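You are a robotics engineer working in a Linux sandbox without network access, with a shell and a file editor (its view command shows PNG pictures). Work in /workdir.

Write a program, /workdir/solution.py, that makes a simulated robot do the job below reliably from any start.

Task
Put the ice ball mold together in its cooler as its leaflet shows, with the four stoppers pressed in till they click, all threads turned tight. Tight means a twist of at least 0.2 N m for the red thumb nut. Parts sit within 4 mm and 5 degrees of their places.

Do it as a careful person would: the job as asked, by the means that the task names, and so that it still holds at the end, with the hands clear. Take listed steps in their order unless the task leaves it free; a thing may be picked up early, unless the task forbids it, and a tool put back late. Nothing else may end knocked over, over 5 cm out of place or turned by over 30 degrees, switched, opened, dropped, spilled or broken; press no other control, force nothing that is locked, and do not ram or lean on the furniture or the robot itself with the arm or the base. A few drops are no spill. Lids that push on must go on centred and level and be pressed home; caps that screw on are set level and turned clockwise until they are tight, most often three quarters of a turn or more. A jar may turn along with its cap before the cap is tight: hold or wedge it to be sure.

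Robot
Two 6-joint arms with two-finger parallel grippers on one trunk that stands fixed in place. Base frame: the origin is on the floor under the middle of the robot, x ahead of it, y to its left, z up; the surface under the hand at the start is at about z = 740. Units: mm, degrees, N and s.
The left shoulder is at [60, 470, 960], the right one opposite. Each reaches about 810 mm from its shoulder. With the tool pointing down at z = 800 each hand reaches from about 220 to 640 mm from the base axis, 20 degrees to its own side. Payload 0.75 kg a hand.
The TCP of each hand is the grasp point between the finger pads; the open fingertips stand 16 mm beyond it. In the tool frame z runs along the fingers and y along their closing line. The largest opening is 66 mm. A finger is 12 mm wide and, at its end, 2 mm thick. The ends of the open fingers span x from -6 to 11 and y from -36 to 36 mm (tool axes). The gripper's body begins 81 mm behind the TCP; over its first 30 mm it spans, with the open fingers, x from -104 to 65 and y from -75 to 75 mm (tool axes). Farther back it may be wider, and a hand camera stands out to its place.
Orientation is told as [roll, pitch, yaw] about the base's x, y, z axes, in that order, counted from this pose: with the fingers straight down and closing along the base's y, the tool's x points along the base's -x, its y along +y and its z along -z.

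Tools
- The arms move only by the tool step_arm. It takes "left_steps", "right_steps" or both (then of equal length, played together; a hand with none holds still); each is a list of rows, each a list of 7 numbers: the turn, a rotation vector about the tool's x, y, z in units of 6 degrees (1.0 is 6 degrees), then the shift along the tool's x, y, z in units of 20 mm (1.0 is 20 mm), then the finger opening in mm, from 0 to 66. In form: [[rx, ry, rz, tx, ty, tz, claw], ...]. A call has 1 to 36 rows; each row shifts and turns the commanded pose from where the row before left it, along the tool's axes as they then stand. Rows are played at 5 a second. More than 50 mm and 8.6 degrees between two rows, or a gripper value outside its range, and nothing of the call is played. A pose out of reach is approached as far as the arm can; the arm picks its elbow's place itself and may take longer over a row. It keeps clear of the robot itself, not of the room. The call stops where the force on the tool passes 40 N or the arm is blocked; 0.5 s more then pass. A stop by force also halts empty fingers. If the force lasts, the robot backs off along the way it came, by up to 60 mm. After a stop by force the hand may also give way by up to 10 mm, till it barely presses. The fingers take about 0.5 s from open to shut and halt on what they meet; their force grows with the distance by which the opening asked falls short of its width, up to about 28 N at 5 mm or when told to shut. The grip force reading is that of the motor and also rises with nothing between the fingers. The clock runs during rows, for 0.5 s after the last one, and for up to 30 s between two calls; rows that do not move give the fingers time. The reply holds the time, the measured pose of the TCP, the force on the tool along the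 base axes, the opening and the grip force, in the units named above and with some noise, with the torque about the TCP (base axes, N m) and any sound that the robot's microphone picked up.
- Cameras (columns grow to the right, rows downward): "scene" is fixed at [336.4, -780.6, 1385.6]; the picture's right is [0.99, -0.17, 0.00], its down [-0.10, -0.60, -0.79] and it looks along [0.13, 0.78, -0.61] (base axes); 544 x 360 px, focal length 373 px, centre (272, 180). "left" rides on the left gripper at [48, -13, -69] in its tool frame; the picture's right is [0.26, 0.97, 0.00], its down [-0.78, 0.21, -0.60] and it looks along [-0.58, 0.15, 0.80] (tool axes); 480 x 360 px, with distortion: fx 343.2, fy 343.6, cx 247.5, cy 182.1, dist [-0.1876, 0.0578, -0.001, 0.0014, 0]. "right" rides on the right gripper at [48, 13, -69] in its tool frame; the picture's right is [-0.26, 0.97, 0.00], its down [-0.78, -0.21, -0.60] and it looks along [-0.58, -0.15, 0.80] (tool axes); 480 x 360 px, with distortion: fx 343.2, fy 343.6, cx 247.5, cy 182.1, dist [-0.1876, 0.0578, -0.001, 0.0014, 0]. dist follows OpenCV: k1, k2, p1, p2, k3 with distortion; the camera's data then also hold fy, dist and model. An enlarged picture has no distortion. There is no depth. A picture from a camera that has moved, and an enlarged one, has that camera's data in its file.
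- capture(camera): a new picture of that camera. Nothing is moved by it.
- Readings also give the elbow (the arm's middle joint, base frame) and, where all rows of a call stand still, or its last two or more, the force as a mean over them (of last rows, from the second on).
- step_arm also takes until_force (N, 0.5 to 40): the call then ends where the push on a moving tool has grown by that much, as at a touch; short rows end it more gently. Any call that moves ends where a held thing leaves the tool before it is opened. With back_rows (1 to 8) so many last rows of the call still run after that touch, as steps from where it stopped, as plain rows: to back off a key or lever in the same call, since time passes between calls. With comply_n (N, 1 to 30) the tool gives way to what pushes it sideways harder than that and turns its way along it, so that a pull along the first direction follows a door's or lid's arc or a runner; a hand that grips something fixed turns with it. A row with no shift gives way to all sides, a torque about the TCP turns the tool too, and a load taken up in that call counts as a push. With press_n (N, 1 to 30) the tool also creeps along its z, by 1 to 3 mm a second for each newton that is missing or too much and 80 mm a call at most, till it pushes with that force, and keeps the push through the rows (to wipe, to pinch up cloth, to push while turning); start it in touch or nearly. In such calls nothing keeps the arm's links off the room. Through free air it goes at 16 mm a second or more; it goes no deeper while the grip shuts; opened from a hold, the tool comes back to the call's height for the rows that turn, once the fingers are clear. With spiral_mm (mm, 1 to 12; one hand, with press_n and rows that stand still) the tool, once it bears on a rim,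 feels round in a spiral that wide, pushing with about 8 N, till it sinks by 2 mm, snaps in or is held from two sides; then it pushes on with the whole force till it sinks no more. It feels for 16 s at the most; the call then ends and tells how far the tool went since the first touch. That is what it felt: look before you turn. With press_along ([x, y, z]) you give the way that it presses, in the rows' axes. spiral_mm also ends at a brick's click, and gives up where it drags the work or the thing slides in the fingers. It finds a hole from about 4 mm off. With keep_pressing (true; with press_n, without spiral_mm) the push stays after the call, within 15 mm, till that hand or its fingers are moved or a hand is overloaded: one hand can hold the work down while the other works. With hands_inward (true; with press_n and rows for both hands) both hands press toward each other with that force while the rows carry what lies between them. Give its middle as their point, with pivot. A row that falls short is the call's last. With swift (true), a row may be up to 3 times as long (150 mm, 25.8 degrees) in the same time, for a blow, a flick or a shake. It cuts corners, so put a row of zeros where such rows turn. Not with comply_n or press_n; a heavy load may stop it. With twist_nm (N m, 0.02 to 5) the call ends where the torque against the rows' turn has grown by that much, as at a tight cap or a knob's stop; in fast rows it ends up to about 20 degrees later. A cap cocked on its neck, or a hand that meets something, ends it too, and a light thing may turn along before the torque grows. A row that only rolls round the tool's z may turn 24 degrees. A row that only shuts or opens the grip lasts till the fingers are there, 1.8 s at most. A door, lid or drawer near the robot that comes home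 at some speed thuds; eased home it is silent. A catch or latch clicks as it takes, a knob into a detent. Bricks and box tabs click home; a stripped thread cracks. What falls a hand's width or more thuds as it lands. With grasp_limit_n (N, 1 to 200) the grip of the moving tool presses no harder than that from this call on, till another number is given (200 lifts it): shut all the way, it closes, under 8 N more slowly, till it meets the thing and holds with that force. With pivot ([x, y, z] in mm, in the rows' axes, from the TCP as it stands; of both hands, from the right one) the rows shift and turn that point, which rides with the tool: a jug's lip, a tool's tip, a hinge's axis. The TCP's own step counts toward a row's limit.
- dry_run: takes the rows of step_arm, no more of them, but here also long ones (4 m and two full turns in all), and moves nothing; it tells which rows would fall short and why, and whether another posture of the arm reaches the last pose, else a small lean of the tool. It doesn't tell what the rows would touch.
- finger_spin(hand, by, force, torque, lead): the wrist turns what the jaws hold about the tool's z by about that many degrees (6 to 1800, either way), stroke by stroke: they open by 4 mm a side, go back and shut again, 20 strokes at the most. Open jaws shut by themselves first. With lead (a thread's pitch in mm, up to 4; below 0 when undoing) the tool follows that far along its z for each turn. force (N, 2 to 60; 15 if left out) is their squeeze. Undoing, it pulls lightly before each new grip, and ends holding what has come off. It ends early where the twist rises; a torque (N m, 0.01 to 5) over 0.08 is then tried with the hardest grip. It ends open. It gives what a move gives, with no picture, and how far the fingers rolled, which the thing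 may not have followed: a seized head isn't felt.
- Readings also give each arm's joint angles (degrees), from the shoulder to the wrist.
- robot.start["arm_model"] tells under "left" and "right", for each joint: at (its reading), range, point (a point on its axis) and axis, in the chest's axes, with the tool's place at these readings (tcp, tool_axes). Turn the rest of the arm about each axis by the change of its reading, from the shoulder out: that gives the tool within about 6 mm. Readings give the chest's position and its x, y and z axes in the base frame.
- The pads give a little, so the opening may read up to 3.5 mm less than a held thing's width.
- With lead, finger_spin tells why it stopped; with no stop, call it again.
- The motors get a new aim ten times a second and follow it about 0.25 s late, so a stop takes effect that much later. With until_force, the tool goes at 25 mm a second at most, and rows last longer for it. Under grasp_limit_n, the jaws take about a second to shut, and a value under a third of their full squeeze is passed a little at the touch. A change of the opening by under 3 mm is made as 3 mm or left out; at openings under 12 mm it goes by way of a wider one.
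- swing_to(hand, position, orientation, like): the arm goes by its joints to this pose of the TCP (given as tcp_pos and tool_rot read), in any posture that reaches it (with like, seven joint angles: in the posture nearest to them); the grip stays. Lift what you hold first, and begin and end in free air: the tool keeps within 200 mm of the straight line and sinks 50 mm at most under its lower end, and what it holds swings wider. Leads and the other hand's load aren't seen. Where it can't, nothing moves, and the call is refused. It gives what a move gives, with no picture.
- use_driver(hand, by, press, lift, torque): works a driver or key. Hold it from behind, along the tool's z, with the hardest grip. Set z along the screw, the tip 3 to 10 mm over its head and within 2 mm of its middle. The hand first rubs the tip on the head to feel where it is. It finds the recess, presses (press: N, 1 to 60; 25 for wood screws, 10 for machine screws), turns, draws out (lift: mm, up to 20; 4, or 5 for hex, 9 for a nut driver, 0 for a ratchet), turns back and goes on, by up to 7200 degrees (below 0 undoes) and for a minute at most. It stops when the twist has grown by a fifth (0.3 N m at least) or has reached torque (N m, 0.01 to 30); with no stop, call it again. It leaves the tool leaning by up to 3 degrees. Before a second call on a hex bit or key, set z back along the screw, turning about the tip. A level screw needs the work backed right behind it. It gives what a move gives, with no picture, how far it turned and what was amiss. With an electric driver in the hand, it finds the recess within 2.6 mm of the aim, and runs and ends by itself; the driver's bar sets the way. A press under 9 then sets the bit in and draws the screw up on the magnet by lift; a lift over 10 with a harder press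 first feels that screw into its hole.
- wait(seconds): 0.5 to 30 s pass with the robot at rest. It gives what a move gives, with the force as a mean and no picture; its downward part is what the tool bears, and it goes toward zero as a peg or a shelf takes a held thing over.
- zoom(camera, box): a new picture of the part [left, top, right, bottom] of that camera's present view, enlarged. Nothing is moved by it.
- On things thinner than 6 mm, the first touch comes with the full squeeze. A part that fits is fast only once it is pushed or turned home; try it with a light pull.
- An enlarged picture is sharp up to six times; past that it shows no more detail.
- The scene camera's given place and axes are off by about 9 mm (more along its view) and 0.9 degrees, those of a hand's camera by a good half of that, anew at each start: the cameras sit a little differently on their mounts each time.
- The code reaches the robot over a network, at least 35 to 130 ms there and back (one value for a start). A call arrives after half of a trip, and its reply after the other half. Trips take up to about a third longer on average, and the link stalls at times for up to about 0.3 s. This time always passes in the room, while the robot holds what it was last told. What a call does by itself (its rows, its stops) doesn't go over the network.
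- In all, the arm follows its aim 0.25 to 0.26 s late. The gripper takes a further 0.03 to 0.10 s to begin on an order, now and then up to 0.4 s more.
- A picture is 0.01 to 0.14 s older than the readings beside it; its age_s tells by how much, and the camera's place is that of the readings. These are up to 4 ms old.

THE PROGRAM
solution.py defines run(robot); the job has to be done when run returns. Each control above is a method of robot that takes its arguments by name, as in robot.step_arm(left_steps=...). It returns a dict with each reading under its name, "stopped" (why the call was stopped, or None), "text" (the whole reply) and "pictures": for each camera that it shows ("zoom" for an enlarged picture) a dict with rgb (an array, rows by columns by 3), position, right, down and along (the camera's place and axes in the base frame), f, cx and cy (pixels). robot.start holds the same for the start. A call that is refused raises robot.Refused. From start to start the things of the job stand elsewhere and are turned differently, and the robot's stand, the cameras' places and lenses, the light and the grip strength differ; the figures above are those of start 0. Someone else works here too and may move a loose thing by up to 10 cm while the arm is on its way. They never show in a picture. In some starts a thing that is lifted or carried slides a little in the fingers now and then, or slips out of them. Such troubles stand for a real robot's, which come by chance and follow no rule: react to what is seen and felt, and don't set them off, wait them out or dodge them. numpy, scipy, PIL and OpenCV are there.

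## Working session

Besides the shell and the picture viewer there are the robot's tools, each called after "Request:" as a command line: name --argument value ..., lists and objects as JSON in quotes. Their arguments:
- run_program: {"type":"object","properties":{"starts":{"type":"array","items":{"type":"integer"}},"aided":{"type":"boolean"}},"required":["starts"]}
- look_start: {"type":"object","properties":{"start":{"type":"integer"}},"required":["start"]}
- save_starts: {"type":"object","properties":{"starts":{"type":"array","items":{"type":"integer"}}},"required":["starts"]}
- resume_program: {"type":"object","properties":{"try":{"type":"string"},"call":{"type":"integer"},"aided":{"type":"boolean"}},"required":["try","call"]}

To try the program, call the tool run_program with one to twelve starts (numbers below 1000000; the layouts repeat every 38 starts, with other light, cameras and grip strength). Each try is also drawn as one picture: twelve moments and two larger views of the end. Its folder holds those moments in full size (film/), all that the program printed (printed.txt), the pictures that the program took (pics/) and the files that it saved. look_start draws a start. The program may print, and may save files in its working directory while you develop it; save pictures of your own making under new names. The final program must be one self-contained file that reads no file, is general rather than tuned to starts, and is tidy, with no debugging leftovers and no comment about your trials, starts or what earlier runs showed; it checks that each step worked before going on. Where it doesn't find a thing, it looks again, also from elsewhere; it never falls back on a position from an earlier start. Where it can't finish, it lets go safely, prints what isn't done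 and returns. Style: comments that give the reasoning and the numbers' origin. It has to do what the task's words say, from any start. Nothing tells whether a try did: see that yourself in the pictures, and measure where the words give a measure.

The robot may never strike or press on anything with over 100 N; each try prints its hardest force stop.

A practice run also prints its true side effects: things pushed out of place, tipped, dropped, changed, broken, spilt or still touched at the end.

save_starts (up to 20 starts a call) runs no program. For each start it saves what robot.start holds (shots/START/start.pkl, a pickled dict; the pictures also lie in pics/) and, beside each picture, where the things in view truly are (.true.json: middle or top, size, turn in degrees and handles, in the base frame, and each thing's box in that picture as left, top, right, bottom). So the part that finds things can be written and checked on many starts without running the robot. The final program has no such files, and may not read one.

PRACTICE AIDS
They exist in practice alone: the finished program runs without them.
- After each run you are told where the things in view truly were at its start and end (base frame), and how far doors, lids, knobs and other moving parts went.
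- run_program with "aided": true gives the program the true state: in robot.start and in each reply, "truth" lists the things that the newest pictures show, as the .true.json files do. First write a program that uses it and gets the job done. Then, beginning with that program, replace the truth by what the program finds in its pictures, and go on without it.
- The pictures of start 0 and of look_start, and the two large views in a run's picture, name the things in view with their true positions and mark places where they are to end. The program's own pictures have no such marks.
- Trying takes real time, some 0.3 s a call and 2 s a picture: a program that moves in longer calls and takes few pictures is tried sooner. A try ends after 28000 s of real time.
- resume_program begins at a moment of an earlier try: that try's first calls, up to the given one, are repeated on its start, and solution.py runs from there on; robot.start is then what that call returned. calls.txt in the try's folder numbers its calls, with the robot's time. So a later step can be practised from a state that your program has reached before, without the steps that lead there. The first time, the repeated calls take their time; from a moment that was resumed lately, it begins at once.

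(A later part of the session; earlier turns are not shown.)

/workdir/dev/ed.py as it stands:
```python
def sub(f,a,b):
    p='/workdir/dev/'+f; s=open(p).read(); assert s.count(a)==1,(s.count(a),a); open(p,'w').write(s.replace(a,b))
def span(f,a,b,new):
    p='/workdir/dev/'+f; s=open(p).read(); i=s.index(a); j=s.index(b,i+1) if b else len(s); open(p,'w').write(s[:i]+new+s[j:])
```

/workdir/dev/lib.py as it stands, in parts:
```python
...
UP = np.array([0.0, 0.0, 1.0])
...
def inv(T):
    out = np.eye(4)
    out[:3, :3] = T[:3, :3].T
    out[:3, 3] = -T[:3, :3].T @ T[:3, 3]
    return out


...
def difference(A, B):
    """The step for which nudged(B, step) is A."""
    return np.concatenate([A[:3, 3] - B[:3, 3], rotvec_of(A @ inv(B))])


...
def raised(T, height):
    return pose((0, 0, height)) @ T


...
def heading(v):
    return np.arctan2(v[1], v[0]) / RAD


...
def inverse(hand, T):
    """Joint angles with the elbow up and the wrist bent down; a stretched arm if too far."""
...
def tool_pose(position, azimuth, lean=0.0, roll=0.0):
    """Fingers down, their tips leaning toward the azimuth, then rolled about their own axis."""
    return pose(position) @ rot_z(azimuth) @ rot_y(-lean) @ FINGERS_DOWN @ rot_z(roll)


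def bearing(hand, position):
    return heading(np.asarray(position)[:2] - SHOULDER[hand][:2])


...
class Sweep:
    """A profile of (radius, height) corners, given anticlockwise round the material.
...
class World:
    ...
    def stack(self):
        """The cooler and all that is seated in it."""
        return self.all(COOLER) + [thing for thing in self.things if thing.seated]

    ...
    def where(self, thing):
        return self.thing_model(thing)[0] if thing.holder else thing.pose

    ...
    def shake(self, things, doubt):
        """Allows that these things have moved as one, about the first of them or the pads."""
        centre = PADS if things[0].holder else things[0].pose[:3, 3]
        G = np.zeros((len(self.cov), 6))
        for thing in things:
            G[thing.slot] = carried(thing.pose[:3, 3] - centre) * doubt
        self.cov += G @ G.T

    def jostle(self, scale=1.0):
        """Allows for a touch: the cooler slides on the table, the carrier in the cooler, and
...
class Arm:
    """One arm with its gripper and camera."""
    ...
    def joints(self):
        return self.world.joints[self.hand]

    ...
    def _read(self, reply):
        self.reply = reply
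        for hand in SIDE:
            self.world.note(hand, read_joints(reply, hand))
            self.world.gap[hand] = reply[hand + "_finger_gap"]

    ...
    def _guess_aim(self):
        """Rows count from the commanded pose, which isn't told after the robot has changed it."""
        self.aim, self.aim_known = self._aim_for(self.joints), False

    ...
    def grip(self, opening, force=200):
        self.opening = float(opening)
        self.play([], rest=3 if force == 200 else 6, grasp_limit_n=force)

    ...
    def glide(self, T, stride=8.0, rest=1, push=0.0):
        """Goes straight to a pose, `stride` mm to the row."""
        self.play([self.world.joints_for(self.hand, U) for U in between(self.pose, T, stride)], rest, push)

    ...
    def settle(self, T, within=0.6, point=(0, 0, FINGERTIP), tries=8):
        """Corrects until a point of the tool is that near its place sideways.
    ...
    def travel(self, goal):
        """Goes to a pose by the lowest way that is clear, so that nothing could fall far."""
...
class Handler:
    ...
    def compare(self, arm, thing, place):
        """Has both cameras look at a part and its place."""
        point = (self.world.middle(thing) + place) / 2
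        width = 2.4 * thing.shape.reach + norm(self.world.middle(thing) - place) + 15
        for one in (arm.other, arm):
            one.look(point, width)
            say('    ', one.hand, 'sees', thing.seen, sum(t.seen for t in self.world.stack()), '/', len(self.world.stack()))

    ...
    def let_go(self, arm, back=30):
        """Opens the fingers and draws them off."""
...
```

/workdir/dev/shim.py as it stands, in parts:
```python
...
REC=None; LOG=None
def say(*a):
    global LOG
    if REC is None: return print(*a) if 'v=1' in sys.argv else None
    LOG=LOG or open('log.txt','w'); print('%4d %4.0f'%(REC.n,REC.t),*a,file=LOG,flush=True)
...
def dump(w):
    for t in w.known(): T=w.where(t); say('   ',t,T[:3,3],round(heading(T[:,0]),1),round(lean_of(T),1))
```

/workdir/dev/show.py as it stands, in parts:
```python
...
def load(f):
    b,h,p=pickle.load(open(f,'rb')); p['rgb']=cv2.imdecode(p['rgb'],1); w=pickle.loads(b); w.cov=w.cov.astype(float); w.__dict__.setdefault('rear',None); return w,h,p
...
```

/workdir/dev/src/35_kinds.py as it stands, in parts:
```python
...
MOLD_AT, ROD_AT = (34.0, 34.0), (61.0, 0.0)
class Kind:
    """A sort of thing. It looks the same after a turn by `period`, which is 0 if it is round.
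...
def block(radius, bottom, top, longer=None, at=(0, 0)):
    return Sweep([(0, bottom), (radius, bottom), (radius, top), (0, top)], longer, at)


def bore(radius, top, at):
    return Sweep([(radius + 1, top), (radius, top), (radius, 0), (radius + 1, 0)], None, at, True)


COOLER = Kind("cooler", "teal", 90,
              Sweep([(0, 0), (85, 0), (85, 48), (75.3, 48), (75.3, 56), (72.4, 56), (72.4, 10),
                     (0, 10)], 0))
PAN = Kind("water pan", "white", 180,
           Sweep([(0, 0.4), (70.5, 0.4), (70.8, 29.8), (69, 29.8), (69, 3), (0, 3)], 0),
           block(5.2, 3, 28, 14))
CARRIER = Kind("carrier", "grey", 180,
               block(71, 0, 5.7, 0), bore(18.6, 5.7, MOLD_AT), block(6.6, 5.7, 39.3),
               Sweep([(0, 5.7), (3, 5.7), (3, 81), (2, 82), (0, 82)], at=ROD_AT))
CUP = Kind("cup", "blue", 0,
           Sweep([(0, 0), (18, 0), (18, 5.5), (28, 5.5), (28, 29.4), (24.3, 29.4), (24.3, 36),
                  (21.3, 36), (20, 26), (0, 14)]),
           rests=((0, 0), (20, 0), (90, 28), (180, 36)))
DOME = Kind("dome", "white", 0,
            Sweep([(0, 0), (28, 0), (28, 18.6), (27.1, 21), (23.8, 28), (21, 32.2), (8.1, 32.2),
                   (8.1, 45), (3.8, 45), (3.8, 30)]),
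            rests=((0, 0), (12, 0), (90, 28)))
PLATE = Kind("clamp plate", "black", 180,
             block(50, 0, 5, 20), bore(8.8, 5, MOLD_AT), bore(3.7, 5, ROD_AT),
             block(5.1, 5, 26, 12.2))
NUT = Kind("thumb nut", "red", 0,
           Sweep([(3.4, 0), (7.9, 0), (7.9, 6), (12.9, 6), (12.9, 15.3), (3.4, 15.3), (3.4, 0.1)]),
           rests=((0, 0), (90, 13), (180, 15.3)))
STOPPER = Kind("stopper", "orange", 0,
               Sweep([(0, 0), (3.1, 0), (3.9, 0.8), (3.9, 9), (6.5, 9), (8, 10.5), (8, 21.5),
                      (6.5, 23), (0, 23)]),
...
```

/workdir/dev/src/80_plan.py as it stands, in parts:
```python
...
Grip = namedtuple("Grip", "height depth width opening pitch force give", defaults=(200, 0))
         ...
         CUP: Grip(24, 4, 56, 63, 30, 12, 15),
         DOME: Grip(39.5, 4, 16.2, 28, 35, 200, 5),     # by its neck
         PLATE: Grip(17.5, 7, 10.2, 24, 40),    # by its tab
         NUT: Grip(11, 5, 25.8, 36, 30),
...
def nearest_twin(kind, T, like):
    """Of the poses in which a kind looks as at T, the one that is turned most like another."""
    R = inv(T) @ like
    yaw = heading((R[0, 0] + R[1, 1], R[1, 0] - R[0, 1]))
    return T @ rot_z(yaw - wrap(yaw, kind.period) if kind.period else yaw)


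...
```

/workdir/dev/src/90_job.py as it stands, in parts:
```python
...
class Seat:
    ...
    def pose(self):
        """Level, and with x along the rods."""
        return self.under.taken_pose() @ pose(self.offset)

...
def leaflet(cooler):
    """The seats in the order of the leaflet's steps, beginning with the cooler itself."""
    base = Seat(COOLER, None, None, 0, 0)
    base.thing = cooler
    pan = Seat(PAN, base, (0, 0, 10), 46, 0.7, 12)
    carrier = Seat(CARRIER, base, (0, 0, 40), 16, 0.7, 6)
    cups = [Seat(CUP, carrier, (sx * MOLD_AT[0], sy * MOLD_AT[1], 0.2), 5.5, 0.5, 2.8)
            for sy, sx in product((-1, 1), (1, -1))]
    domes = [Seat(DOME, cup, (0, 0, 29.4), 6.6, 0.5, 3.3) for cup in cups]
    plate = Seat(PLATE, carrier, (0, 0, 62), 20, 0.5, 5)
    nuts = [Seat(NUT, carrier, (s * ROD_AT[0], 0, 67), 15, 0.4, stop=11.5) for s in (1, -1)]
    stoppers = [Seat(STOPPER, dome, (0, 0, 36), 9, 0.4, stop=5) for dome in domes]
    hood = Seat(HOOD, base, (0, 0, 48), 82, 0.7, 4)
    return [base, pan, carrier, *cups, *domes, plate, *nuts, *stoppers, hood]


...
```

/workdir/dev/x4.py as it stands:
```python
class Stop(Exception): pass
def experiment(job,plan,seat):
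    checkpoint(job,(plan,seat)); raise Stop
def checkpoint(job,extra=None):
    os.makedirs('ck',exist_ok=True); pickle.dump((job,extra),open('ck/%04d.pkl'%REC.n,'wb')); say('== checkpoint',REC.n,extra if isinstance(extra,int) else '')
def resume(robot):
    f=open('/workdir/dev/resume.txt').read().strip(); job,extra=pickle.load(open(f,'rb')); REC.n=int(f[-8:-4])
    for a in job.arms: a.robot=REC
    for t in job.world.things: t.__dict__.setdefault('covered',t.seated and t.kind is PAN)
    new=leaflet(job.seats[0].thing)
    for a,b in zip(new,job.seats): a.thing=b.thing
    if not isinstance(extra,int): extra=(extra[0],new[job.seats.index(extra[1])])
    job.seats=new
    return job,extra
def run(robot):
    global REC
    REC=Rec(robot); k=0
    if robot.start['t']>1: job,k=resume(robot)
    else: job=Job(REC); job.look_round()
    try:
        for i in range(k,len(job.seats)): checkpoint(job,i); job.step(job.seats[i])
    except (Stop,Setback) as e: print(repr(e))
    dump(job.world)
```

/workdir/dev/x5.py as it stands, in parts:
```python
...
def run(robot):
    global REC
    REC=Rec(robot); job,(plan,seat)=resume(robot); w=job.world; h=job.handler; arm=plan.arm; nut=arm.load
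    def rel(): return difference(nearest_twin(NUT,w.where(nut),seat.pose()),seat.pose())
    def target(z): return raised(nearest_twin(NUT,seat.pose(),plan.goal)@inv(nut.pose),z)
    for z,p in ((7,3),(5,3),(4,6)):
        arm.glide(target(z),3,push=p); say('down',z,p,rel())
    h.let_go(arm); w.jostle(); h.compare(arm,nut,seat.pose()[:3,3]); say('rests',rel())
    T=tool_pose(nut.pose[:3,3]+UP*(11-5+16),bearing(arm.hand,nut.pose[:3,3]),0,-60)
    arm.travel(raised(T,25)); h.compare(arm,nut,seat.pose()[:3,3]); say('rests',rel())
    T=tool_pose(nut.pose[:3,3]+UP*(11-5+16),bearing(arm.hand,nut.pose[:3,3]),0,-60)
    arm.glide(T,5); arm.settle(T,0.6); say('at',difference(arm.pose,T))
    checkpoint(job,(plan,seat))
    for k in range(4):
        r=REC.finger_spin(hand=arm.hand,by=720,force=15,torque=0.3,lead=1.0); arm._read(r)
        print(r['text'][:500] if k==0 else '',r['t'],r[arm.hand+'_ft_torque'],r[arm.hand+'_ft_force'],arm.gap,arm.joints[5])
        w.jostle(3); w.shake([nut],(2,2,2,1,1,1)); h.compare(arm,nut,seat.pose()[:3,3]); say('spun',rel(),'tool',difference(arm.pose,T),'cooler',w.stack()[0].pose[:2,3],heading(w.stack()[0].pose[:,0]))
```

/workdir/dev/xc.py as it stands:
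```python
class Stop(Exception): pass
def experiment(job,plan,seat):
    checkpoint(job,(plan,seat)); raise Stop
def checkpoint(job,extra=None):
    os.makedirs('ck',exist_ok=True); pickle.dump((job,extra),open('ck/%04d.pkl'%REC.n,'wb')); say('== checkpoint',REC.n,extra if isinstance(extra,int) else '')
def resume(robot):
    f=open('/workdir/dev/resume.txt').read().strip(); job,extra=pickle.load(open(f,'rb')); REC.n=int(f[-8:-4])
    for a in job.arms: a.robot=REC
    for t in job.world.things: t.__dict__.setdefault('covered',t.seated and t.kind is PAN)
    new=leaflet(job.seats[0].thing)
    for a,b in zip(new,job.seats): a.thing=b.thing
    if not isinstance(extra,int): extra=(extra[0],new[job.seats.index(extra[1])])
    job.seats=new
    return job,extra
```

```bash
cd /workdir/dev; export OMP_NUM_THREADS=1 OPENBLAS_NUM_THREADS=1; python - <<'E'
from ed import *
span('src/35_kinds.py','COOLER = Kind','STOPPER = Kind','''COOLER = Kind("cooler", "teal", 90,
              Sweep([(0, 0), (85, 0), (85, 48), (75.3, 48), (75.3, 56), (72.3, 56), (72.3, 10),
                     (0, 10)], 0))
PAN = Kind("water pan", "white", 180,
           Sweep([(0, 0), (67.7, 0), (70, 1), (71, 3.3), (71, 30), (69, 30), (69, 3), (0, 3)], 0),
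           block(5.6, 3, 28.4, 14))
CARRIER = Kind("carrier", "grey", 180,
               block(71, 0, 6, 0), bore(18.6, 6, MOLD_AT),
               Sweep([(0, 6), (7, 6), (7, 39), (6, 40), (0, 40)]),
               Sweep([(0, 6), (3, 6), (3, 81), (2, 82), (0, 82)], at=ROD_AT))
CUP = Kind("cup", "blue", 0,
           Sweep([(0, 0), (18, 0), (18, 5), (28, 5), (28, 29), (24.4, 29), (23.6, 36), (21.4, 36),
                  (20, 28), (15, 21), (8, 16), (0, 14.5)]),
           rests=((0, 0), (20, 0), (90, 28), (180, 36)))
DOME = Kind("dome", "white", 0,
            Sweep([(0, 0), (28, 0), (28, 18.3), (26, 23), (23.4, 28), (18.8, 31), (8, 31), (8, 44),
                   (7, 45), (5, 45), (4.1, 44), (4.1, 30)]),
            rests=((0, 0), (12, 0), (90, 28)))
PLATE = Kind("clamp plate", "black", 180,
             block(50, 0, 5.4, 20), bore(9.2, 5.4, MOLD_AT), bore(4, 5.4, ROD_AT),
             block(5.7, 5.4, 25, 11.3))
NUT = Kind("thumb nut", "red", 0,
           Sweep([(3.3, 0), (7.3, 0), (7.3, 5.7), (13, 5.7), (13, 15.3), (3.3, 15.3), (3.3, 0.1)]),
           rests=((0, 0), (90, 13), (180, 15.3)))
''')
sub('src/90_job.py','MOLD_AT[1], 0.2), 5.5,','MOLD_AT[1], 1), 5,');sub('src/90_job.py','(0, 0, 29.4), 6.6','(0, 0, 29), 7');sub('src/90_job.py','(0, 0, 62), 20','(0, 0, 61), 21');sub('src/90_job.py','0, 67), 15, 0.4, stop=11.5','0, 66.4), 15.6, 0.4, 3, stop=9');sub('src/90_job.py','9, 0.4, stop=5','9, 0.4, 2.5, stop=4')
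sub('src/80_plan.py','DOME: Grip(39.5, 4, 16.2, 28, 35, 200, 5),     #','DOME: Grip(38.5, 4, 16, 28, 35),       #')
sub('src/80_plan.py','Grip(17.5, 7, 10.2,','Grip(17.5, 7, 11.4,')
open('shim.py','a').write('''
_play0=Arm.play
def _play(self,path,rest=0,push=0.,**o):
    q0=self.joints.copy(); known=self.aim_known; b=self.bias.copy(); _play0(self,path,rest,push,**o)
    if path and REC: pickle.dump(dict(n=REC.n,hand=self.hand,q0=q0,path=np.array(path),aim=inverse(self.hand,self.aim),q=self.joints.copy(),push=push,rest=rest,known=known,bias=b,load=self.load and self.load.kind.name,F=self.reply[self.hand+'_ft_force']),open('moves.pkl','ab'))
Arm.play=_play
''')
E
sed '/^def experiment/,+1d' xc.py > xc2.py; mv xc2.py xc.py; sed -n '/^def run/,$p' x4.py >> xc.py; cp xc.py x5.py; cat >> x5.py <<'E'
def experiment(job,plan,seat):
    w=job.world; h=job.handler; arm=plan.arm; t=arm.load; K=t.kind; H=arm.hand
    def rel(): return difference(nearest_twin(K,w.where(t),seat.pose()),seat.pose())
    def target(z): return raised(nearest_twin(K,seat.pose(),plan.goal)@inv(t.pose),z)
    def see(tag,s=1): w.jostle(s); w.shake([t],(1,1,2,1,1,1)); h.compare(arm,t,seat.pose()[:3,3]); say(tag,rel(),'cooler',w.stack()[0].pose[:2,3],round(heading(w.stack()[0].pose[:,0]),1))
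    if K is NUT:
        for z,p in ((7,3),(5,3),(4,6)): arm.glide(target(z),3,push=p); say('down',z,p,rel())
        h.let_go(arm); see('rests')
        P=lambda: tool_pose(t.pose[:3,3]+UP*(11-5+16),bearing(H,t.pose[:3,3]),0,-60)
        arm.travel(raised(P(),25)); see('rests'); T=P()
        arm.glide(T,5); arm.settle(T,0.6); say('at',difference(arm.pose,T))
        for k in range(6):
            r=REC.finger_spin(hand=H,by=720,force=15,torque=0.3,lead=1.0); arm._read(r)
            say(r[H+'_ft_torque'],r[H+'_ft_force'],arm.gap,arm.joints[5],'tool',difference(arm.pose,T)); see('spun',3)
            if rel()[2]<.7 and k and last<.7: break
            last=rel()[2]
        arm._guess_aim(); arm.opening=40.; arm.glide(raised(arm.pose,30))
    else:
        if job.seats.index(seat)%2:
            for p in (0,6,12,18,24): arm.glide(target(0),3,push=p); say('push',p,rel(),arm.reply[H+'_ft_force'])
            arm.glide(arm.pose); h.let_go(arm); see('rests')
        else:
            h.let_go(arm); see('rests'); arm.grip(0)
            P=lambda z: tool_pose(seat.pose()[:3,3]+UP*(23+z),bearing(H,t.pose[:3,3]),0,0)@pose((-3.85,0,-16))
            arm.travel(P(25)); see('rests'); arm.glide(P(10)); arm.settle(P(10),.7)
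            for p in (0,6,12,18,24,30): arm.glide(P(0),3,push=p); say('push',p,difference(arm.pose,P(0)),arm.reply[H+'_ft_force'])
            arm.glide(P(30)); see('pressed')
    seat.thing,t.seated=t,True
E
sh build.sh x5.py; python -c "import lib"
```

```text
(no output)
```

Request:
run_program --starts '[1,11]'

```text
start 1: the program ran to its end; ended at 1589 s after 724 calls; force stops 0; side effects: none; picture: runs/024_start1/film.png
truly, at the start (base frame, mm): mold cooler middle [427.0, 87.0, 768.0], turned -89.0 degrees; water pan middle [386.0, -117.0, 763.0], turned -89.0 degrees; mold carrier middle [550.0, -114.0, 789.0], turned -89.0 degrees; blue mold cup middle [388.0, 430.0, 766.0], turned -89.0 degrees; white mold dome middle [468.0, 431.0, 770.0], turned -89.0 degrees; blue mold cup middle [389.0, 363.0, 766.0], turned -89.0 degrees; white mold dome middle [469.0, 364.0, 770.0], turned -89.0 degrees; blue mold cup middle [390.0, 296.0, 766.0], turned -89.0 degrees; white mold dome middle [470.0, 297.0, 770.0], turned -89.0 degrees; blue mold cup middle [392.0, 229.0, 766.0], turned -89.0 degrees; white mold dome middle [472.0, 230.0, 770.0], turned -89.0 degrees; clamp plate middle [369.0, -307.0, 761.0], turned -89.0 degrees; cooler hood middle [541.0, -304.0, 808.0], turned -89.0 degrees; orange stopper middle [548.0, 444.0, 761.0], turned -89.0 degrees; orange stopper middle [549.0, 402.0, 761.0], turned -89.0 degrees; orange stopper middle [549.0, 360.0, 761.0], turned -89.0 degrees
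truly, at the end (base frame, mm): mold cooler middle [336.0, 62.0, 768.0], turned -90.0 degrees; blue mold cup middle [371.0, 29.0, 799.0], turned 56.0 degrees; white mold dome middle [302.0, 95.0, 832.0], turned 0.0 degrees; blue mold cup middle [370.0, 97.0, 799.0], turned -59.0 degrees; white mold dome middle [371.0, 28.0, 832.0], turned 77.0 degrees; blue mold cup middle [302.0, 96.0, 799.0], turned -33.0 degrees; white mold dome middle [369.0, 98.0, 832.0], turned 78.0 degrees; blue mold cup middle [303.0, 27.0, 799.0], turned -161.0 degrees; white mold dome middle [303.0, 27.0, 832.0], turned -116.0 degrees; cooler hood middle [336.0, 63.0, 851.0], turned 0.0 degrees; orange stopper middle [371.0, 29.0, 859.0], turned -92.0 degrees; orange stopper middle [369.0, 98.0, 859.0], turned -162.0 degrees; orange stopper middle [303.0, 27.0, 858.0], turned 30.0 degrees; orange stopper middle [302.0, 95.0, 859.0], turned 17.0 degrees; red thumb nut middle [275.0, 62.0, 855.0], turned -103.0 degrees; red thumb nut middle [397.0, 63.0, 859.0], turned 173.0 degrees

start 11: the program ran to its end; ended at 1049 s after 632 calls; force stops 0; side effects: none; picture: runs/024_start11/film.png
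truly, at the start (base frame, mm): mold cooler middle [464.0, 93.0, 768.0], turned -7.0 degrees; water pan middle [388.0, -121.0, 763.0], turned -89.0 degrees; mold carrier middle [552.0, -118.0, 789.0], turned -89.0 degrees; blue mold cup middle [375.0, 440.0, 766.0], turned -90.0 degrees; white mold dome middle [455.0, 440.0, 770.0], turned -90.0 degrees; blue mold cup middle [375.0, 373.0, 766.0], turned -90.0 degrees; white mold dome middle [455.0, 373.0, 770.0], turned -90.0 degrees; blue mold cup middle [375.0, 306.0, 766.0], turned -90.0 degrees; white mold dome middle [455.0, 306.0, 770.0], turned -90.0 degrees; blue mold cup middle [375.0, 239.0, 766.0], turned -90.0 degrees; white mold dome middle [455.0, 239.0, 770.0], turned -90.0 degrees; clamp plate middle [372.0, -312.0, 761.0], turned -89.0 degrees; cooler hood middle [544.0, -308.0, 808.0], turned -89.0 degrees; orange stopper middle [535.0, 452.0, 761.0], turned -90.0 degrees; orange stopper middle [535.0, 410.0, 761.0], turned -90.0 degrees; orange stopper middle [535.0, 368.0, 761.0], turned -90.0 degrees
truly, at the end (base frame, mm): mold cooler middle [332.0, 54.0, 768.0], turned -1.0 degrees; water pan middle [333.0, 55.0, 765.0], turned -1.0 degrees; mold carrier middle [331.0, 54.0, 829.0], turned -1.0 degrees; blue mold cup middle [368.0, 86.0, 811.0], turned -4.0 degrees; white mold dome middle [363.0, 87.0, 844.0], turned -3.0 degrees; blue mold cup middle [298.0, 20.0, 803.0], turned 12.0 degrees; white mold dome middle [294.0, 20.0, 836.0], turned -37.0 degrees; white mold dome middle [362.0, 18.0, 844.0], turned 119.0 degrees; blue mold cup middle [300.0, 88.0, 803.0], turned -89.0 degrees; white mold dome middle [296.0, 88.0, 836.0], turned -32.0 degrees; clamp plate middle [327.0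, 53.0, 862.0], turned -2.0 degrees; cooler hood middle [544.0, -308.0, 808.0], turned -89.0 degrees; orange stopper middle [535.0, 452.0, 761.0], turned -90.0 degrees; orange stopper middle [535.0, 410.0, 761.0], turned -90.0 degrees; orange stopper middle [535.0, 368.0, 761.0], turned -90.0 degrees; orange stopper middle [535.0, 326.0, 761.0], turned -90.0 degrees
Setback('gave up')
```

```bash
cd /workdir/runs; sed -n '/checkpoint .* 12$/,$p' 024_start1/log.txt | head -n -25 | grep -v "sees True\|load .* True" | tr -s ' ' | cut -c1-330
```

```text
 410 610 == checkpoint 410 12
 410 610 plan thumb nut left 1.1 [557.01 221.19 747.68] lean 0 0
 420 631 took thumb nut gap 24.4 [-0.96 0.05 -1.16 -0.18 0.18 0.09]
 434 645 above [-0.11 -0.46 0.3 0.04 -0. 0.13]
 435 646 down 12.1 0 [-0.82 0.42 0.43 -0.01 -0.08 0.12]
 436 647 down 9.0 0 [-0.4 0.11 0.93 0.16 0.01 0.14]
 437 648 down 9.0 3 [-0.61 0.61 -0.6 0.19 0.02 0.14]
 438 650 down 9.0 6 [-0.61 0.61 -0.6 0.19 0.02 0.14]
 439 651 down 7 3 [-0.5 0.59 5.76 0.04 -0.13 -0. ]
 440 652 down 5 3 [-0.45 0.44 5.78 0.03 -0.13 0. ]
 441 653 down 4 6 [-0.17 0.13 5.64 -0.08 -0.23 0. ]
 445 656 rests [-0.36 -0.04 6.04 -0.03 0.36 0. ] cooler [341.3 63.03] -0.7
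 448 658 rests [-0.3 0.21 5.87 -0.01 0.43 0. ] cooler [341.3 63.08] -0.7
 449 661 at [ 0.28 0.48 1.34 -0.21 -0.14 0.19]
 450 704 [finger_spin] {'stopped': 'the arm has no room for the strokes', 'fingers rolled': 266.0, 'strokes': 6}
 450 704 [0.03, 0.07, 0.03] [-3.0, 2.1, 0.6] 25.2 173.59179802844702 tool [ 0.32 -0.12 0.94 0.62 -0.13 125.67]
 451 704 right sees False 2 / 12
 452 704 spun [-0.11 0.05 5.22 -0.31 0.19 0. ] cooler [341.28 63.29] -0.9
 453 730 [finger_spin] {'stopped': 'the arm has no room for the strokes', 'fingers rolled': 3.0, 'strokes': 3}
 453 730 [0.0, 0.38, 0.0] [2.7, -2.8, 0.5] 25.2 175.378998289913 tool [ -0.75 0.98 -0.87 0.46 -1.3 123.29]
 454 730 right sees False 2 / 12
 455 730 spun [-0.14 0.14 5.1 -0.07 -0.05 0. ] cooler [341.49 63.32] -0.9
 456 782 [finger_spin] {'stopped': 'the arm has no room for the strokes', 'fingers rolled': 84.0, 'strokes': 4}
 456 782 [-0.11, 0.05, 0.04] [-4.6, 5.7, -0.2] 24.8 153.77826630718602 tool [ -2.26 2.56 -0.44 0.83 -2.06 144.79]
 457 782 right sees False 2 / 12
 458 782 spun [-0.09 0.13 5.06 -0.18 -0.36 -0. ] cooler [341.16 64.39] -0.6
 459 831 [finger_spin] {'stopped': 'the arm has no room for the strokes', 'fingers rolled': 63.0, 'strokes': 4}
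 459 831 [0.11, 0.2, 0.0] [7.0, -7.8, 0.3] 25.0 175.36772874999056 tool [ -4.12 3.88 -5.45 0.78 -3.36 122.27]
 460 831 right sees False 2 / 12
 461 831 spun [ 0.17 0.18 5.23 -0.08 -0.47 -0. ] cooler [341.35 63.29] -0.6
 462 887 [finger_spin] {'stopped': 'the force on the tool changed by as much as was asked; the commanded pose is now the measured one', 'fingers rolled': 61.0, 'strokes': 2}
 462 887 [-0.18, -0.16, -0.01] [-0.6, 0.6, -1.3] 65.9 -118.20303227065126 tool [-1.35 0.64 10.2 2.61 -2.02 55.96]
 464 887 spun [ 0.19 0.1 4.54 -0.34 0.23 -0. ] cooler [340.77 63.53] -0.2
 465 893 [finger_spin] {'stopped': 'the jaws are shut, and hold nothing', 'fingers rolled': 0.0, 'strokes': 0}
 465 893 [-0.09, -0.04, -0.01] [2.5, -3.6, -0.2] 0.0 -118.20303227065126 tool [-1.45 0.47 10.2 2.61 -2.02 55.96]
 467 893 spun [ 0.2 0.2 4.63 -0.12 0.09 -0. ] cooler [340.75 63.49] -0.2
 468 895 == checkpoint 468 13
 468 895 plan thumb nut left 1.1 [556.34 271.35 747.62] lean 0 0
 477 909 took thumb nut gap 24.8 [-0.59 0.49 -1.69 -0.23 -0.06 0.24]
 494 928 above [-0.18 0.7 -1.24 0.22 0.08 -0. ]
 495 929 down 12.1 0 [-0.37 0.74 1.72 -0.18 -0.07 0.05]
 496 930 down 9.0 0 [-0.16 0.14 2.57 -0.19 -0.07 0.04]
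 497 931 down 9.0 3 [ 0.18 -0.39 2.49 -0.34 -0.15 0.04]
 498 932 down 9.0 6 [ 0.08 -0.24 1.76 -0.25 -0.12 0.03]
 499 934 down 7 3 [ 0.15 -0.46 9.54 -0.23 -0.1 -0. ]
 500 935 down 5 3 [ 0.02 0.22 7.25 -0.32 -0.17 0. ]
 501 936 down 4 6 [-0.22 0.61 5.55 -0.11 -0.11 0. ]
 505 939 rests [-0.07 0.18 5.95 0.04 0.33 -0. ] cooler [340.41 63.39] -0.5
 508 943 rests [-0.09 0.25 5.85 0.09 0.39 -0. ] cooler [340.48 63.49] -0.5
 510 947 at [ 0.15 0.54 0.85 -0.05 0.04 -0.05]
 511 1013 [finger_spin] {'fingers rolled': 570.0, 'strokes': 6}
 511 1013 [0.29, 0.08, -0.05] [2.3, -3.4, 2.4] 65.9 154.57769325109552 tool [ -0.61 -1.95 0.95 -0.17 0.17 144.55]
 513 1013 spun [ 0.05 -0.03 4.21 0.11 0.24 -0. ] cooler [340.83 62.47] 0.0
 514 1085 [finger_spin] {'fingers rolled': 355.0, 'strokes': 7}
 514 1085 [0.24, 0.05, -0.08] [-0.7, 1.0, 0.7] 59.2 152.38662883234838 tool [ 0.44 0.06 0.44 0.07 -0.09 147. ]
 516 1085 spun [-1.47 2.51 3.36 -0.05 -0.25 0. ] cooler [340.83 62.48] 0.0
 517 1154 [finger_spin] {'fingers rolled': 480.0, 'strokes': 8}
 517 1154 [0.25, 0.07, -0.05] [-1.8, 0.9, 0.3] 39.3 150.5862160561407 tool [ 1.35 0.35 1.59 0.24 -0.26 148.91]
 518 1154 right sees False 0 / 13
 519 1154 spun [-0.17 2.24 1.61 0.18 -0.17 0. ] cooler [340.84 62.48] 0.0
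 520 1234 [finger_spin] {'fingers rolled': 446.0, 'strokes': 5}
 520 1234 [0.01, -0.09, 0.04] [-0.5, -0.6, 3.8] 65.5 173.4931909370982 tool [ -3.76 -4.41 -11.31 -0.01 -0.56 124.81]
 522 1234 spun [-0.29 2.3 0.63 -0.14 0.32 -0. ] cooler [340.85 62.46] 0.0
 523 1310 [finger_spin] {'stopped': 'the grip shut on nothing', 'fingers rolled': 2.0, 'strokes': 2}
 523 1310 [-0.28, 0.1, -0.16] [-3.2, 7.5, 5.5] 25.6 175.79508221717356 tool [ 0.36 -3.11 -10.98 0.89 -2.2 122.39]
 525 1310 spun [-0.03 -0.31 1.23 0.49 0.18 0. ] cooler [340.83 62.47] 0.0
 526 1312 [finger_spin] {'stopped': 'the jaws are shut, and hold nothing', 'fingers rolled': 0.0, 'strokes': 0}
 526 1312 [-0.24, 0.03, -0.22] [-1.9, 6.7, 4.4] 25.2 176.61718014634323 tool [ 0.44 -2.82 -11.14 0.96 -2.25 121.55]
 528 1312 spun [ 0.11 -0.41 1.27 0.58 -0.09 0. ] cooler [340.82 62.47] 0.0
 529 1314 == checkpoint 529 14
 529 1314 plan stopper left 1.0 [553.84 445.59 750.53] lean 0 0
 539 1338 took stopper gap 14.1 [-0.32 0.21 -2.01 0.14 -0.05 0.13]
 551 1354 above [ 0.12 0.19 -0.42 -0.03 -0.09 -0.02]
 552 1355 down 5.5 0 [-0.2 0.19 0.9 0.03 -0.04 -0.15]
 553 1356 down 4.0 0 [-0.16 0.55 0.11 0.16 0.04 0.16]
 554 1357 down 4.0 3 [ 0.2 0.31 -0.83 0.02 -0.07 -0.13]
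 555 1358 down 4.0 6 [-0.2 0.49 -0.84 0.09 -0. -0.15]
 559 1362 rests [-0.12 0.17 1.37 -0.03 -0.2 0. ] cooler [339.83 66.83] -0.3
 563 1368 rests [-0.09 0.21 1.33 -0.08 -0.22 0. ] cooler [339.84 66.88] -0.2
 568 1374 push 0 [ 0.04 -0.64 2.07 -0.17 -0.06 -0.04] [0.7, -1.2, 3.8]
 569 1375 push 6 [ 0.21 -0.54 0.07 -0.25 -0.13 -0.04] [0.8, -1.3, 7.0]
 570 1376 push 12 [-0.09 -0.34 -1.46 -0.07 -0.02 -0.05] [-5.6, 8.0, 6.6]
 571 1377 push 18 [ 0.21 -0.3 -2.05 -0.12 -0.07 -0.04] [4.1, -3.6, 7.7]
 572 1378 push 24 [ 0.3 -0.14 -2.41 -0.04 -0.12 -0.06] [-3.5, 5.2, 8.2]
 573 1379 push 30 [ 0.23 -0.06 -3.3 -0.06 -0.14 -0.07] [4.4, -6.8, 12.7]
 576 1381 pressed [-0.03 0.32 1.3 -0.14 -0.18 -0. ] cooler [339.91 66.97] -0.2
 576 1381 == checkpoint 576 15
 576 1381 plan stopper left 1.0 [555.07 361.56 750.24] lean 0 0
 584 1397 took stopper gap 13.9 [ 0.26 -0.29 -0.89 0.03 0.07 -0.08]
 590 1407 miss cooler share 0.31 sup 0.37 fill 0.98 sur 2
 590 1407 miss cooler share 0.33 sup 0.39 fill 0.98 sur 2
 595 1412 above [-0.23 -0.19 -0.25 0.01 0.05 -0.15]
 596 1413 down 5.5 0 [-0.13 -1.16 1.91 -0.35 -0.07 -0.16]
 597 1414 down 5.5 3 [-0.07 -0.99 1.45 -0.31 -0.04 -0.02]
 598 1416 down 4.0 0 [-0.09 -0.6 1.5 -0.17 0.05 0.1 ]
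 599 1417 down 4.0 3 [ 0.33 -0.2 -0.58 0.09 -0.1 0.06]
 600 1418 down 4.0 6 [ 0.07 -0.39 -1.14 0.02 -0.06 0.08]
 601 1419 push 0 [ 0.26 -0.64 0.3 -0.29 -0.21 0. ] [2.2, -3.5, 5.2]
 602 1420 [step_arm] {'heard': 'snap'}
 602 1420 push 6 [ 0.18 -0.47 0.03 -0.25 -0.19 -0. ] [-5.2, 7.9, 4.8]
 603 1421 push 12 [ 0.13 -0.27 0.13 -0.19 -0.17 -0. ] [-3.6, 6.9, 7.2]
 604 1422 push 18 [ 0.28 -0.45 -0.03 -0.18 -0.16 0. ] [-4.5, 9.2, 11.3]
 605 1423 push 24 [ 0.41 -0.55 -0.1 -0.05 -0.17 0. ] [-0.6, 2.9, 18.8]
 610 1427 rests [-0.07 -0.15 -0.28 -0.46 -0.1 0. ] cooler [340.18 67.02] -0.4
 610 1427 == checkpoint 610 16
 610 1427 plan stopper left 1.0 [554.64 403.63 750.13] lean 0 0
 616 1442 took stopper gap 13.9 [ 1.06 -0.39 -0.1 -0.05 -0.24 0.01]
 621 1449 miss stopper share 0.36 sup 0.99 fill 0.24 sur 0
 621 1449 miss stopper share 0.36 sup 0.99 fill 0.24 sur 0
 624 1452 miss stopper share 0.30 sup 0.99 fill 0.25 sur 0
 624 1452 miss stopper share 0.30 sup 0.99 fill 0.25 sur 0
 628 1455 above [-0.41 -0.2 -0.64 -0.07 0.29 0.14]
 629 1456 down 5.5 0 [ 0.72 -0.46 1.62 -0.08 0.02 0.15]
 630 1457 down 4.0 0 [ 1.19 -0.74 0.9 -0.28 -0.28 0.14]
 631 1458 down 4.0 3 [ 1.06 -0.73 0.66 -0.29 -0.31 -0.1 ]
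 632 1459 down 4.0 6 [-0.34 0.94 -3.03 0.33 0.24 -0.01]
 635 1462 miss stopper share 0.39 sup 0.99 fill 0.26 sur 0
 635 1462 miss stopper share 0.40 sup 0.99 fill 0.29 sur 0
 636 1462 rests [ 0.02 0.3 1.18 -0.07 -0.03 0. ] cooler [339.92 63.9 ] -0.6
 639 1468 miss stopper share 0.39 sup 0.99 fill 0.25 sur 0
 639 1468 miss stopper share 0.40 sup 0.98 fill 0.28 sur 0
 640 1468 rests [-0.05 0.05 1.25 -0.16 -0.07 -0. ] cooler [340.05 63.79] -0.6
 644 1474 push 0 [ 0.52 -0.69 2.14 0.17 0.01 -0.11] [0.6, -0.4, 6.2]
 645 1475 push 6 [ 0.56 -0.27 0.68 0.07 0.02 0.28] [6.4, -8.0, 1.7]
 646 1476 push 12 [-0.03 0.27 -0.35 0.09 0.05 -0.03] [4.8, -5.1, 4.7]
 647 1477 push 18 [ 0.04 0.54 -1.76 0.02 -0.03 -0.02] [1.4, -2.6, 7.3]
 648 1478 push 24 [ 0.38 0.3 -2.44 0.09 -0.05 -0.03] [-4.6, 5.8, 8.0]
 649 1479 push 30 [ 0.38 0.3 -2.44 0.09 -0.05 -0.03] [-1.0, 0.3, 9.2]
 651 1481 miss stopper share 0.39 sup 0.98 fill 0.24 sur 0
 651 1481 miss stopper share 0.40 sup 0.98 fill 0.26 sur 0
 652 1481 pressed [-0.17 0.17 1.23 -0.26 -0.11 0. ] cooler [340.1 63.89] -0.6
 652 1481 == checkpoint 652 17
 652 1481 plan stopper left 1.1 [555.77 319.43 750.06] lean 0 0
 659 1494 took stopper gap 13.9 [ 0.49 0.01 -0.45 -0.08 -0.02 -0.18]
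 664 1502 miss stopper share 0.35 sup 0.99 fill 0.20 sur 1
 664 1502 miss stopper share 0.35 sup 0.99 fill 0.20 sur 1
 670 1507 above [ 0.08 -0.14 0.21 -0.09 -0.03 0.03]
 671 1508 down 5.5 0 [ 0.04 -0.05 -0.73 -0.04 0. 0.01]
 672 1509 down 4.0 0 [-0.19 0.14 -0.07 0.06 0.08 0. ]
 673 1510 down 4.0 3 [-0.4 0.02 -0.08 0.02 0.14 0.06]
 674 1511 down 4.0 6 [-0.42 0.01 -0.08 0.03 0.13 0.03]
 675 1513 push 0 [-0.17 -0.32 0.58 -0.11 0.06 0. ] [0.4, -0.9, 5.6]
 676 1514 push 6 [-0.27 -0.19 0.02 -0.04 0.11 0. ] [-2.2, 2.4, 4.2]
 677 1515 push 12 [-0.14 -0.41 -0.4 -0.11 0.06 -0. ] [-0.6, 1.3, 2.7]
 678 1516 push 18 [-0.37 -0.14 -1.24 0. 0.14 -0. ] [-1.4, 1.9, 7.0]
 679 1517 push 24 [-0.3 0.22 -1.94 0.12 0.13 -0. ] [1.8, -2.0, 5.9]
 683 1521 miss stopper share 0.38 sup 0.99 fill 0.27 sur 0
 683 1521 miss stopper share 0.38 sup 0.99 fill 0.27 sur 1
 684 1521 rests [ 0.29 0.06 1.19 -0.11 -0.07 -0. ] cooler [339.94 63.77] -0.4
 684 1521 == checkpoint 684 18
 684 1521 plan hood right 1.1 [ 544.2 -304.1 748.12] lean 25 25
 693 1542 took hood gap 31.1 [ 1.79 -0.03 -1.82 -0.01 -0.02 -0.01]
 695 1544 load hood False gap 31.1 [0. 0. 0. 0. 0. 0.]
 698 1559 load hood False gap 31.1 [0. 0. 0. 0. 0. 0.]
 700 1559 right sees False 0 / 18
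 705 1563 right sees False 0 / 18
 707 1566 above [ 0.22 -0.58 -0.21 -0.01 0.1 -0.07]
 708 1567 down 78.5 0 [ 0.34 -1.07 -0.41 -0.11 0.11 -0.25]
 709 1569 down 67.3 0 [ 1.49 -0.27 -0.36 0.05 -0.27 -0.14]
 710 1570 down 56.1 0 [ 1.48 -0.48 1.22 0.17 -0.29 -0.16]
 711 1572 down 44.9 0 [ 1.48 -0.43 1.94 0.27 -0.42 -0.06]
 712 1573 down 44.9 3 [-0.36 -0.94 -1.76 -0.01 0.02 -0.05]
 713 1575 down 33.6 0 [-1.12 -1.47 -1.67 -0.2 0.18 0.05]
 714 1577 down 22.4 0 [ 0.37 -0.48 2.14 -0.01 -0.02 0.07]
 715 1578 down 22.4 3 [ 0.37 -0.17 -0.24 0.01 -0.03 -0.01]
 716 1579 down 11.2 0 [-0.33 -0.74 1.26 -0.05 0.02 0.13]
 717 1581 down 0.0 0 [0.03 0.06 3.33 0.08 0.05 0.17]
 718 1582 down 0.0 3 [0.15 0.69 3.15 0.2 0.04 0.12]
 719 1584 down 0.0 6 [ 0.43 1.8 3.03 0.58 -0.08 0.05]
 724 1588 rests [-0.28 0.83 3.12 -0.38 0.2 -0. ]
```

View /workdir/runs/024_start1/film.png

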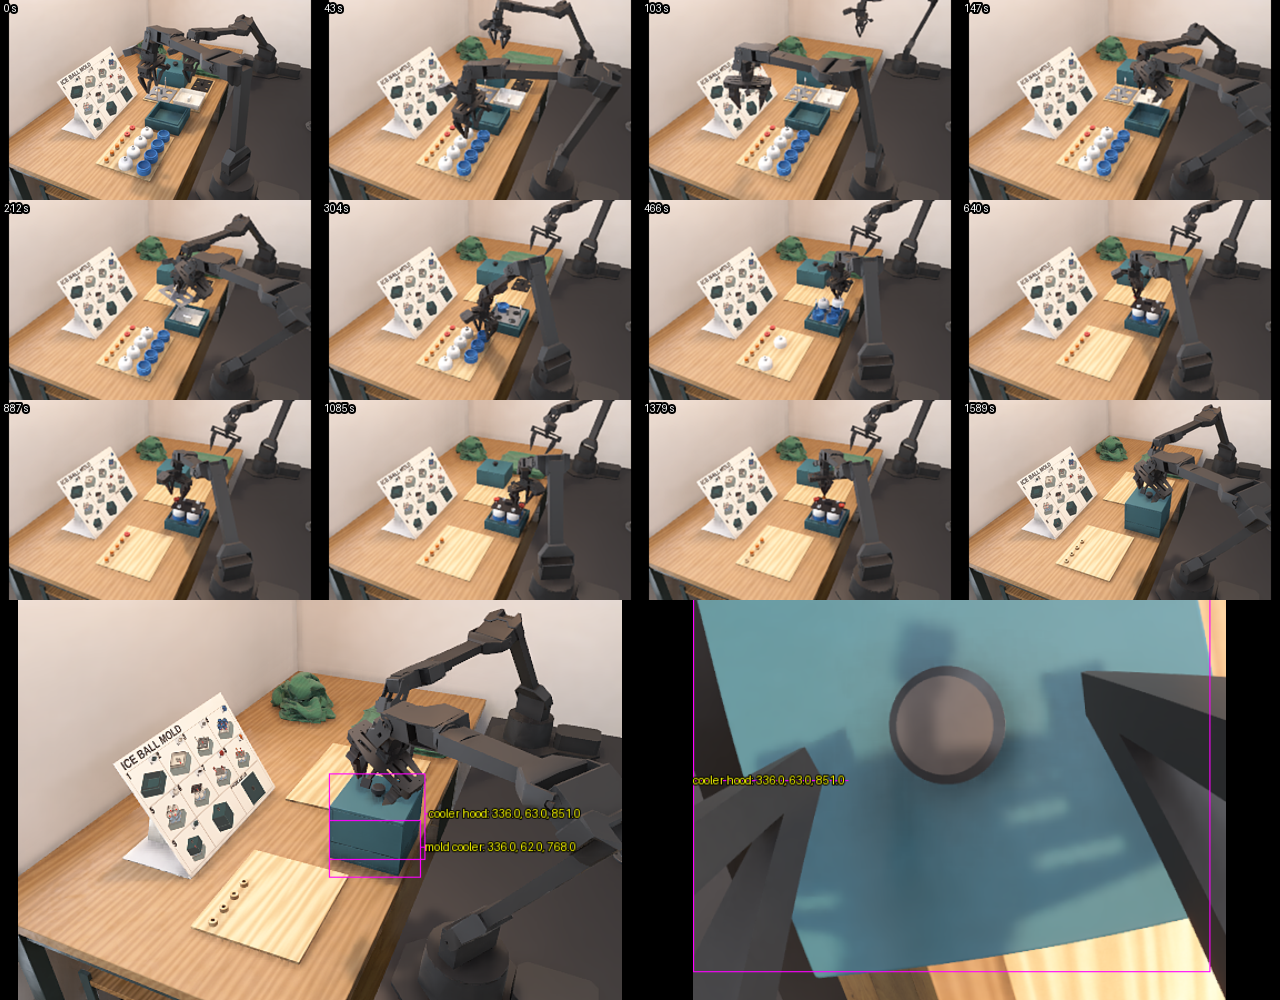

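```bash
cd /workdir/runs; sed -n '1,/checkpoint .* 4$/p' 024_start11/log.txt | tr -s ' ' | cut -c1-200; grep -n "SETBACK\|step_arm" 024_start11/log.txt | cut -c1-150; sed -n '1,/checkpoint .* 12$/p' 024_start1/log.txt | grep "rests\|False\|SETB\|step_arm" | tr -s ' '
```

```text
 38 81 miss dome share 0.58 sup 0.39 fill 0.79 sur 8
 38 81 miss dome share 0.94 sup 0.32 fill 0.72 sur 4
 38 81 miss dome share 1.00 sup 0.37 fill 0.89 sur 9
 52 99 == checkpoint 52 0
 60 112 took cooler gap 12.6 [-0.51 0.36 -1.88 0.11 0.06 0.12]
 70 131 == checkpoint 70 1
 70 131 plan water pan right 1.2 [ 392.53 -127.17 747.72] lean 15 15
 79 148 took water pan gap 11.3 [ 0.88 1.35 -1.23 -0.09 -0.2 0.1 ]
 81 150 load water pan False gap 11.3 [0. 0. 0. 0. 0. 0.]
 83 155 load water pan False gap 11.3 [0. 0. 0. 0. 0. 0.]
 84 155 left sees True 1 / 1
 85 155 right sees True 0 / 1
 89 159 left sees True 1 / 1
 90 159 right sees True 0 / 1
 92 161 above [-0.59 0.55 0.7 0.22 0.53 0.09]
 93 162 down 42.5 0 [-0.05 1.52 2.48 0.51 0.32 -0.07]
 94 163 down 42.5 3 [-0.42 1.08 0.89 0.37 0.17 -0.3 ]
 95 164 down 31.9 0 [ 0.71 3.23 7.76 1.04 -0. -0.43]
 96 166 down 31.9 3 [ 0.7 3.57 5.56 1.32 -0.1 -0.58]
 97 167 down 31.9 6 [ 0.57 3.49 5.62 1.08 0.04 -0.68]
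 100 169 left sees True 1 / 1
 101 169 right sees True 0 / 1
 105 173 above [ 0.8 -0.51 -1.93 -0.25 -0.14 -0.12]
 106 174 down 42.5 0 [ 0.75 0.35 2.36 0.11 -0.2 -0.08]
 107 175 down 42.5 3 [ 0.75 0.43 2.01 0.1 -0.19 -0.08]
 108 176 down 42.5 6 [ 0.35 -0.01 0.51 -0.17 -0.12 0.32]
 109 178 down 31.9 0 [-0.54 -0.48 -0.52 -0.37 0.19 -0.08]
 110 179 down 21.2 0 [-0.87 -2.24 -3.38 -0.45 0.37 -0.48]
 111 181 down 10.6 0 [-0.21 -1.53 -2.19 -0.08 0.13 -0.3 ]
 112 182 down 0.0 0 [ 0.59 0.34 2.74 0. -0.19 -0.67]
 113 183 down 0.0 3 [ 0.5 0.3 2.65 0.04 -0.13 -0.69]
 114 184 down 0.0 6 [ 0.42 0.18 2.67 0.14 -0.12 -0.57]
 118 189 left sees False 1 / 1
 119 189 right sees True 0 / 1
 119 189 rests [ 0.51 0.78 1.61 0.23 -1.09 0.03]
 119 189 == checkpoint 119 2
 119 189 plan carrier right 0.4 [ 557.73 -124.82 747.88] lean 15 15
 126 201 took carrier gap 13.0 [ 2.16 1.07 -1.02 0.27 -0.5 0.24]
 128 203 load carrier True gap 13.0 [ 1.05 0.02 -0.25 -0.29 -0.06 0.25]
 131 216 load carrier True gap 13.0 [ 0.01 0.04 -0.03 0.03 0.01 0.05]
 132 216 left sees True 1 / 2
 133 216 right sees True 0 / 2
 135 218 left sees True 1 / 2
 136 218 right sees True 1 / 2
 139 221 above [-0.4 0.18 -2.4 -0.21 0. 0.11]
 140 222 down 12.5 0 [ 0.48 0.57 -0.19 0.18 -0.08 0.12]
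 141 223 down 6.2 0 [ 0.82 0.99 0.84 0.28 -0.21 0.1 ]
 142 224 down 0.0 0 [ 0.8 1.02 0.35 0.26 -0.22 0.14]
 143 225 down 0.0 3 [-0.26 -0.25 0.1 -0.06 -0.04 0.4 ]
 144 226 down 0.0 6 [-0.28 -0.24 0.1 -0.07 -0.03 0.34]
 148 232 left sees True 1 / 2
 149 232 right sees True 1 / 2
 149 232 rests [ 0.35 -0.18 0.15 0.02 -0.13 0.22]
 149 232 == checkpoint 149 3
 149 232 plan cup left 0.4 [382.72 301.2 748.07] lean 0 0
 159 254 took cup gap 44.7 [ 0.46 0.15 -0.05 -0.16 -0.15 -0.01]
 161 256 load cup True gap 43.7 [-0.12 0.24 0.28 0.37 -0.17 -0.27]
 164 266 load cup True gap 43.5 [-0. 0.11 0.09 0.01 0.04 -0.3 ]
 165 266 right sees True 2 / 3
 166 266 left sees True 2 / 3
 169 269 right sees True 2 / 3
 170 269 left sees True 2 / 3
 173 272 above [ 0.56 -0.36 0.95 -0.05 -0.23 0.18]
 174 274 down 1.5 0 [ 0.63 -0.15 1.26 0.05 -0.17 -0.11]
 175 275 down 0.0 0 [ 0.26 0.62 0.5 0.04 -0.17 -0.1 ]
 176 276 down 0.0 3 [ 0.39 0.47 0.52 0.03 -0.18 -0.1 ]
 177 277 down 0.0 6 [ 0.35 0.43 0.53 0. -0.18 -0.1 ]
 181 282 right sees True 2 / 3
 182 282 left sees True 2 / 3
 182 282 rests [ 0.5 0.21 0.3 -0.12 -0.22 -0. ]
 182 282 == checkpoint 182 4
79: 186  290 SETBACK the cup isn't where it was
336: 568  962 SETBACK the thumb nut doesn't go into its place
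337: 570  966   [step_arm] {'heard': 'thud'}
343: 573  972 SETBACK the thumb nut isn't where it was
457: 632 1048 SETBACK no hand can bring a thumb nut to its place
 82 158 load water pan False gap 11.1 [0. 0. 0. 0. 0. 0.]
 84 162 load water pan False gap 11.1 [0. 0. 0. 0. 0. 0.]
 86 162 right sees False 0 / 1
 89 165 right sees False 0 / 1
 107 187 left sees False 1 / 1
 108 187 right sees False 0 / 1
 108 187 rests [ 0.48 0.77 1.07 0.33 -0.24 -0.09]
 137 231 rests [ 0.91 -0.47 0.43 0.04 -0.11 0.02]
 168 289 rests [-0.06 0.16 0.18 -0.11 -0.21 -0. ]
 180 314 load cup False gap 44.1 [-0.02 0. 0.04 0. 0.01 0. ]
 182 314 left sees False 3 / 4
 185 317 left sees False 3 / 4
 199 331 rests [-0.54 -1.04 0.18 -0.01 -0.19 0. ]
 209 348 load cup False gap 44.3 [0. 0. 0. 0. 0. 0.]
 211 353 load cup False gap 44.1 [0. 0. 0. 0. 0. 0.]
 212 353 right sees False 4 / 5
 213 353 left sees False 3 / 5
 215 356 right sees False 4 / 5
 216 356 left sees False 2 / 5
 229 369 rests [ 0.42 0.62 0.08 -0.08 -0.1 -0. ]
 238 386 load cup False gap 44.1 [0. 0. 0. 0. 0. 0.]
 240 391 load cup False gap 44.1 [0. 0. 0. 0. 0. 0.]
 242 391 left sees False 4 / 6
 246 394 left sees False 4 / 6
 254 404 right sees False 5 / 6
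 255 404 rests [ 0.05 -0.48 0.29 0.07 -0.12 -0. ]
 284 445 rests [ 0.19 -0.6 -0.06 -0.24 -0.02 -0. ]
 312 481 rests [ 0.06 -0.28 -0.02 -0.13 0.05 -0. ]
 344 521 rests [-0.03 -0.49 -0.04 -0.31 -0. -0. ]
 371 558 rests [ 0.39 -0.33 -0.04 -0.26 -0.03 0. ]
 383 580 load clamp plate False gap 11.1 [0. 0. 0. 0. 0. 0.]
 385 586 load clamp plate False gap 11.1 [0. 0. 0. 0. 0. 0.]
 410 610 rests [-0.08 0.38 0.3 0.03 -0.61 0.18]
```

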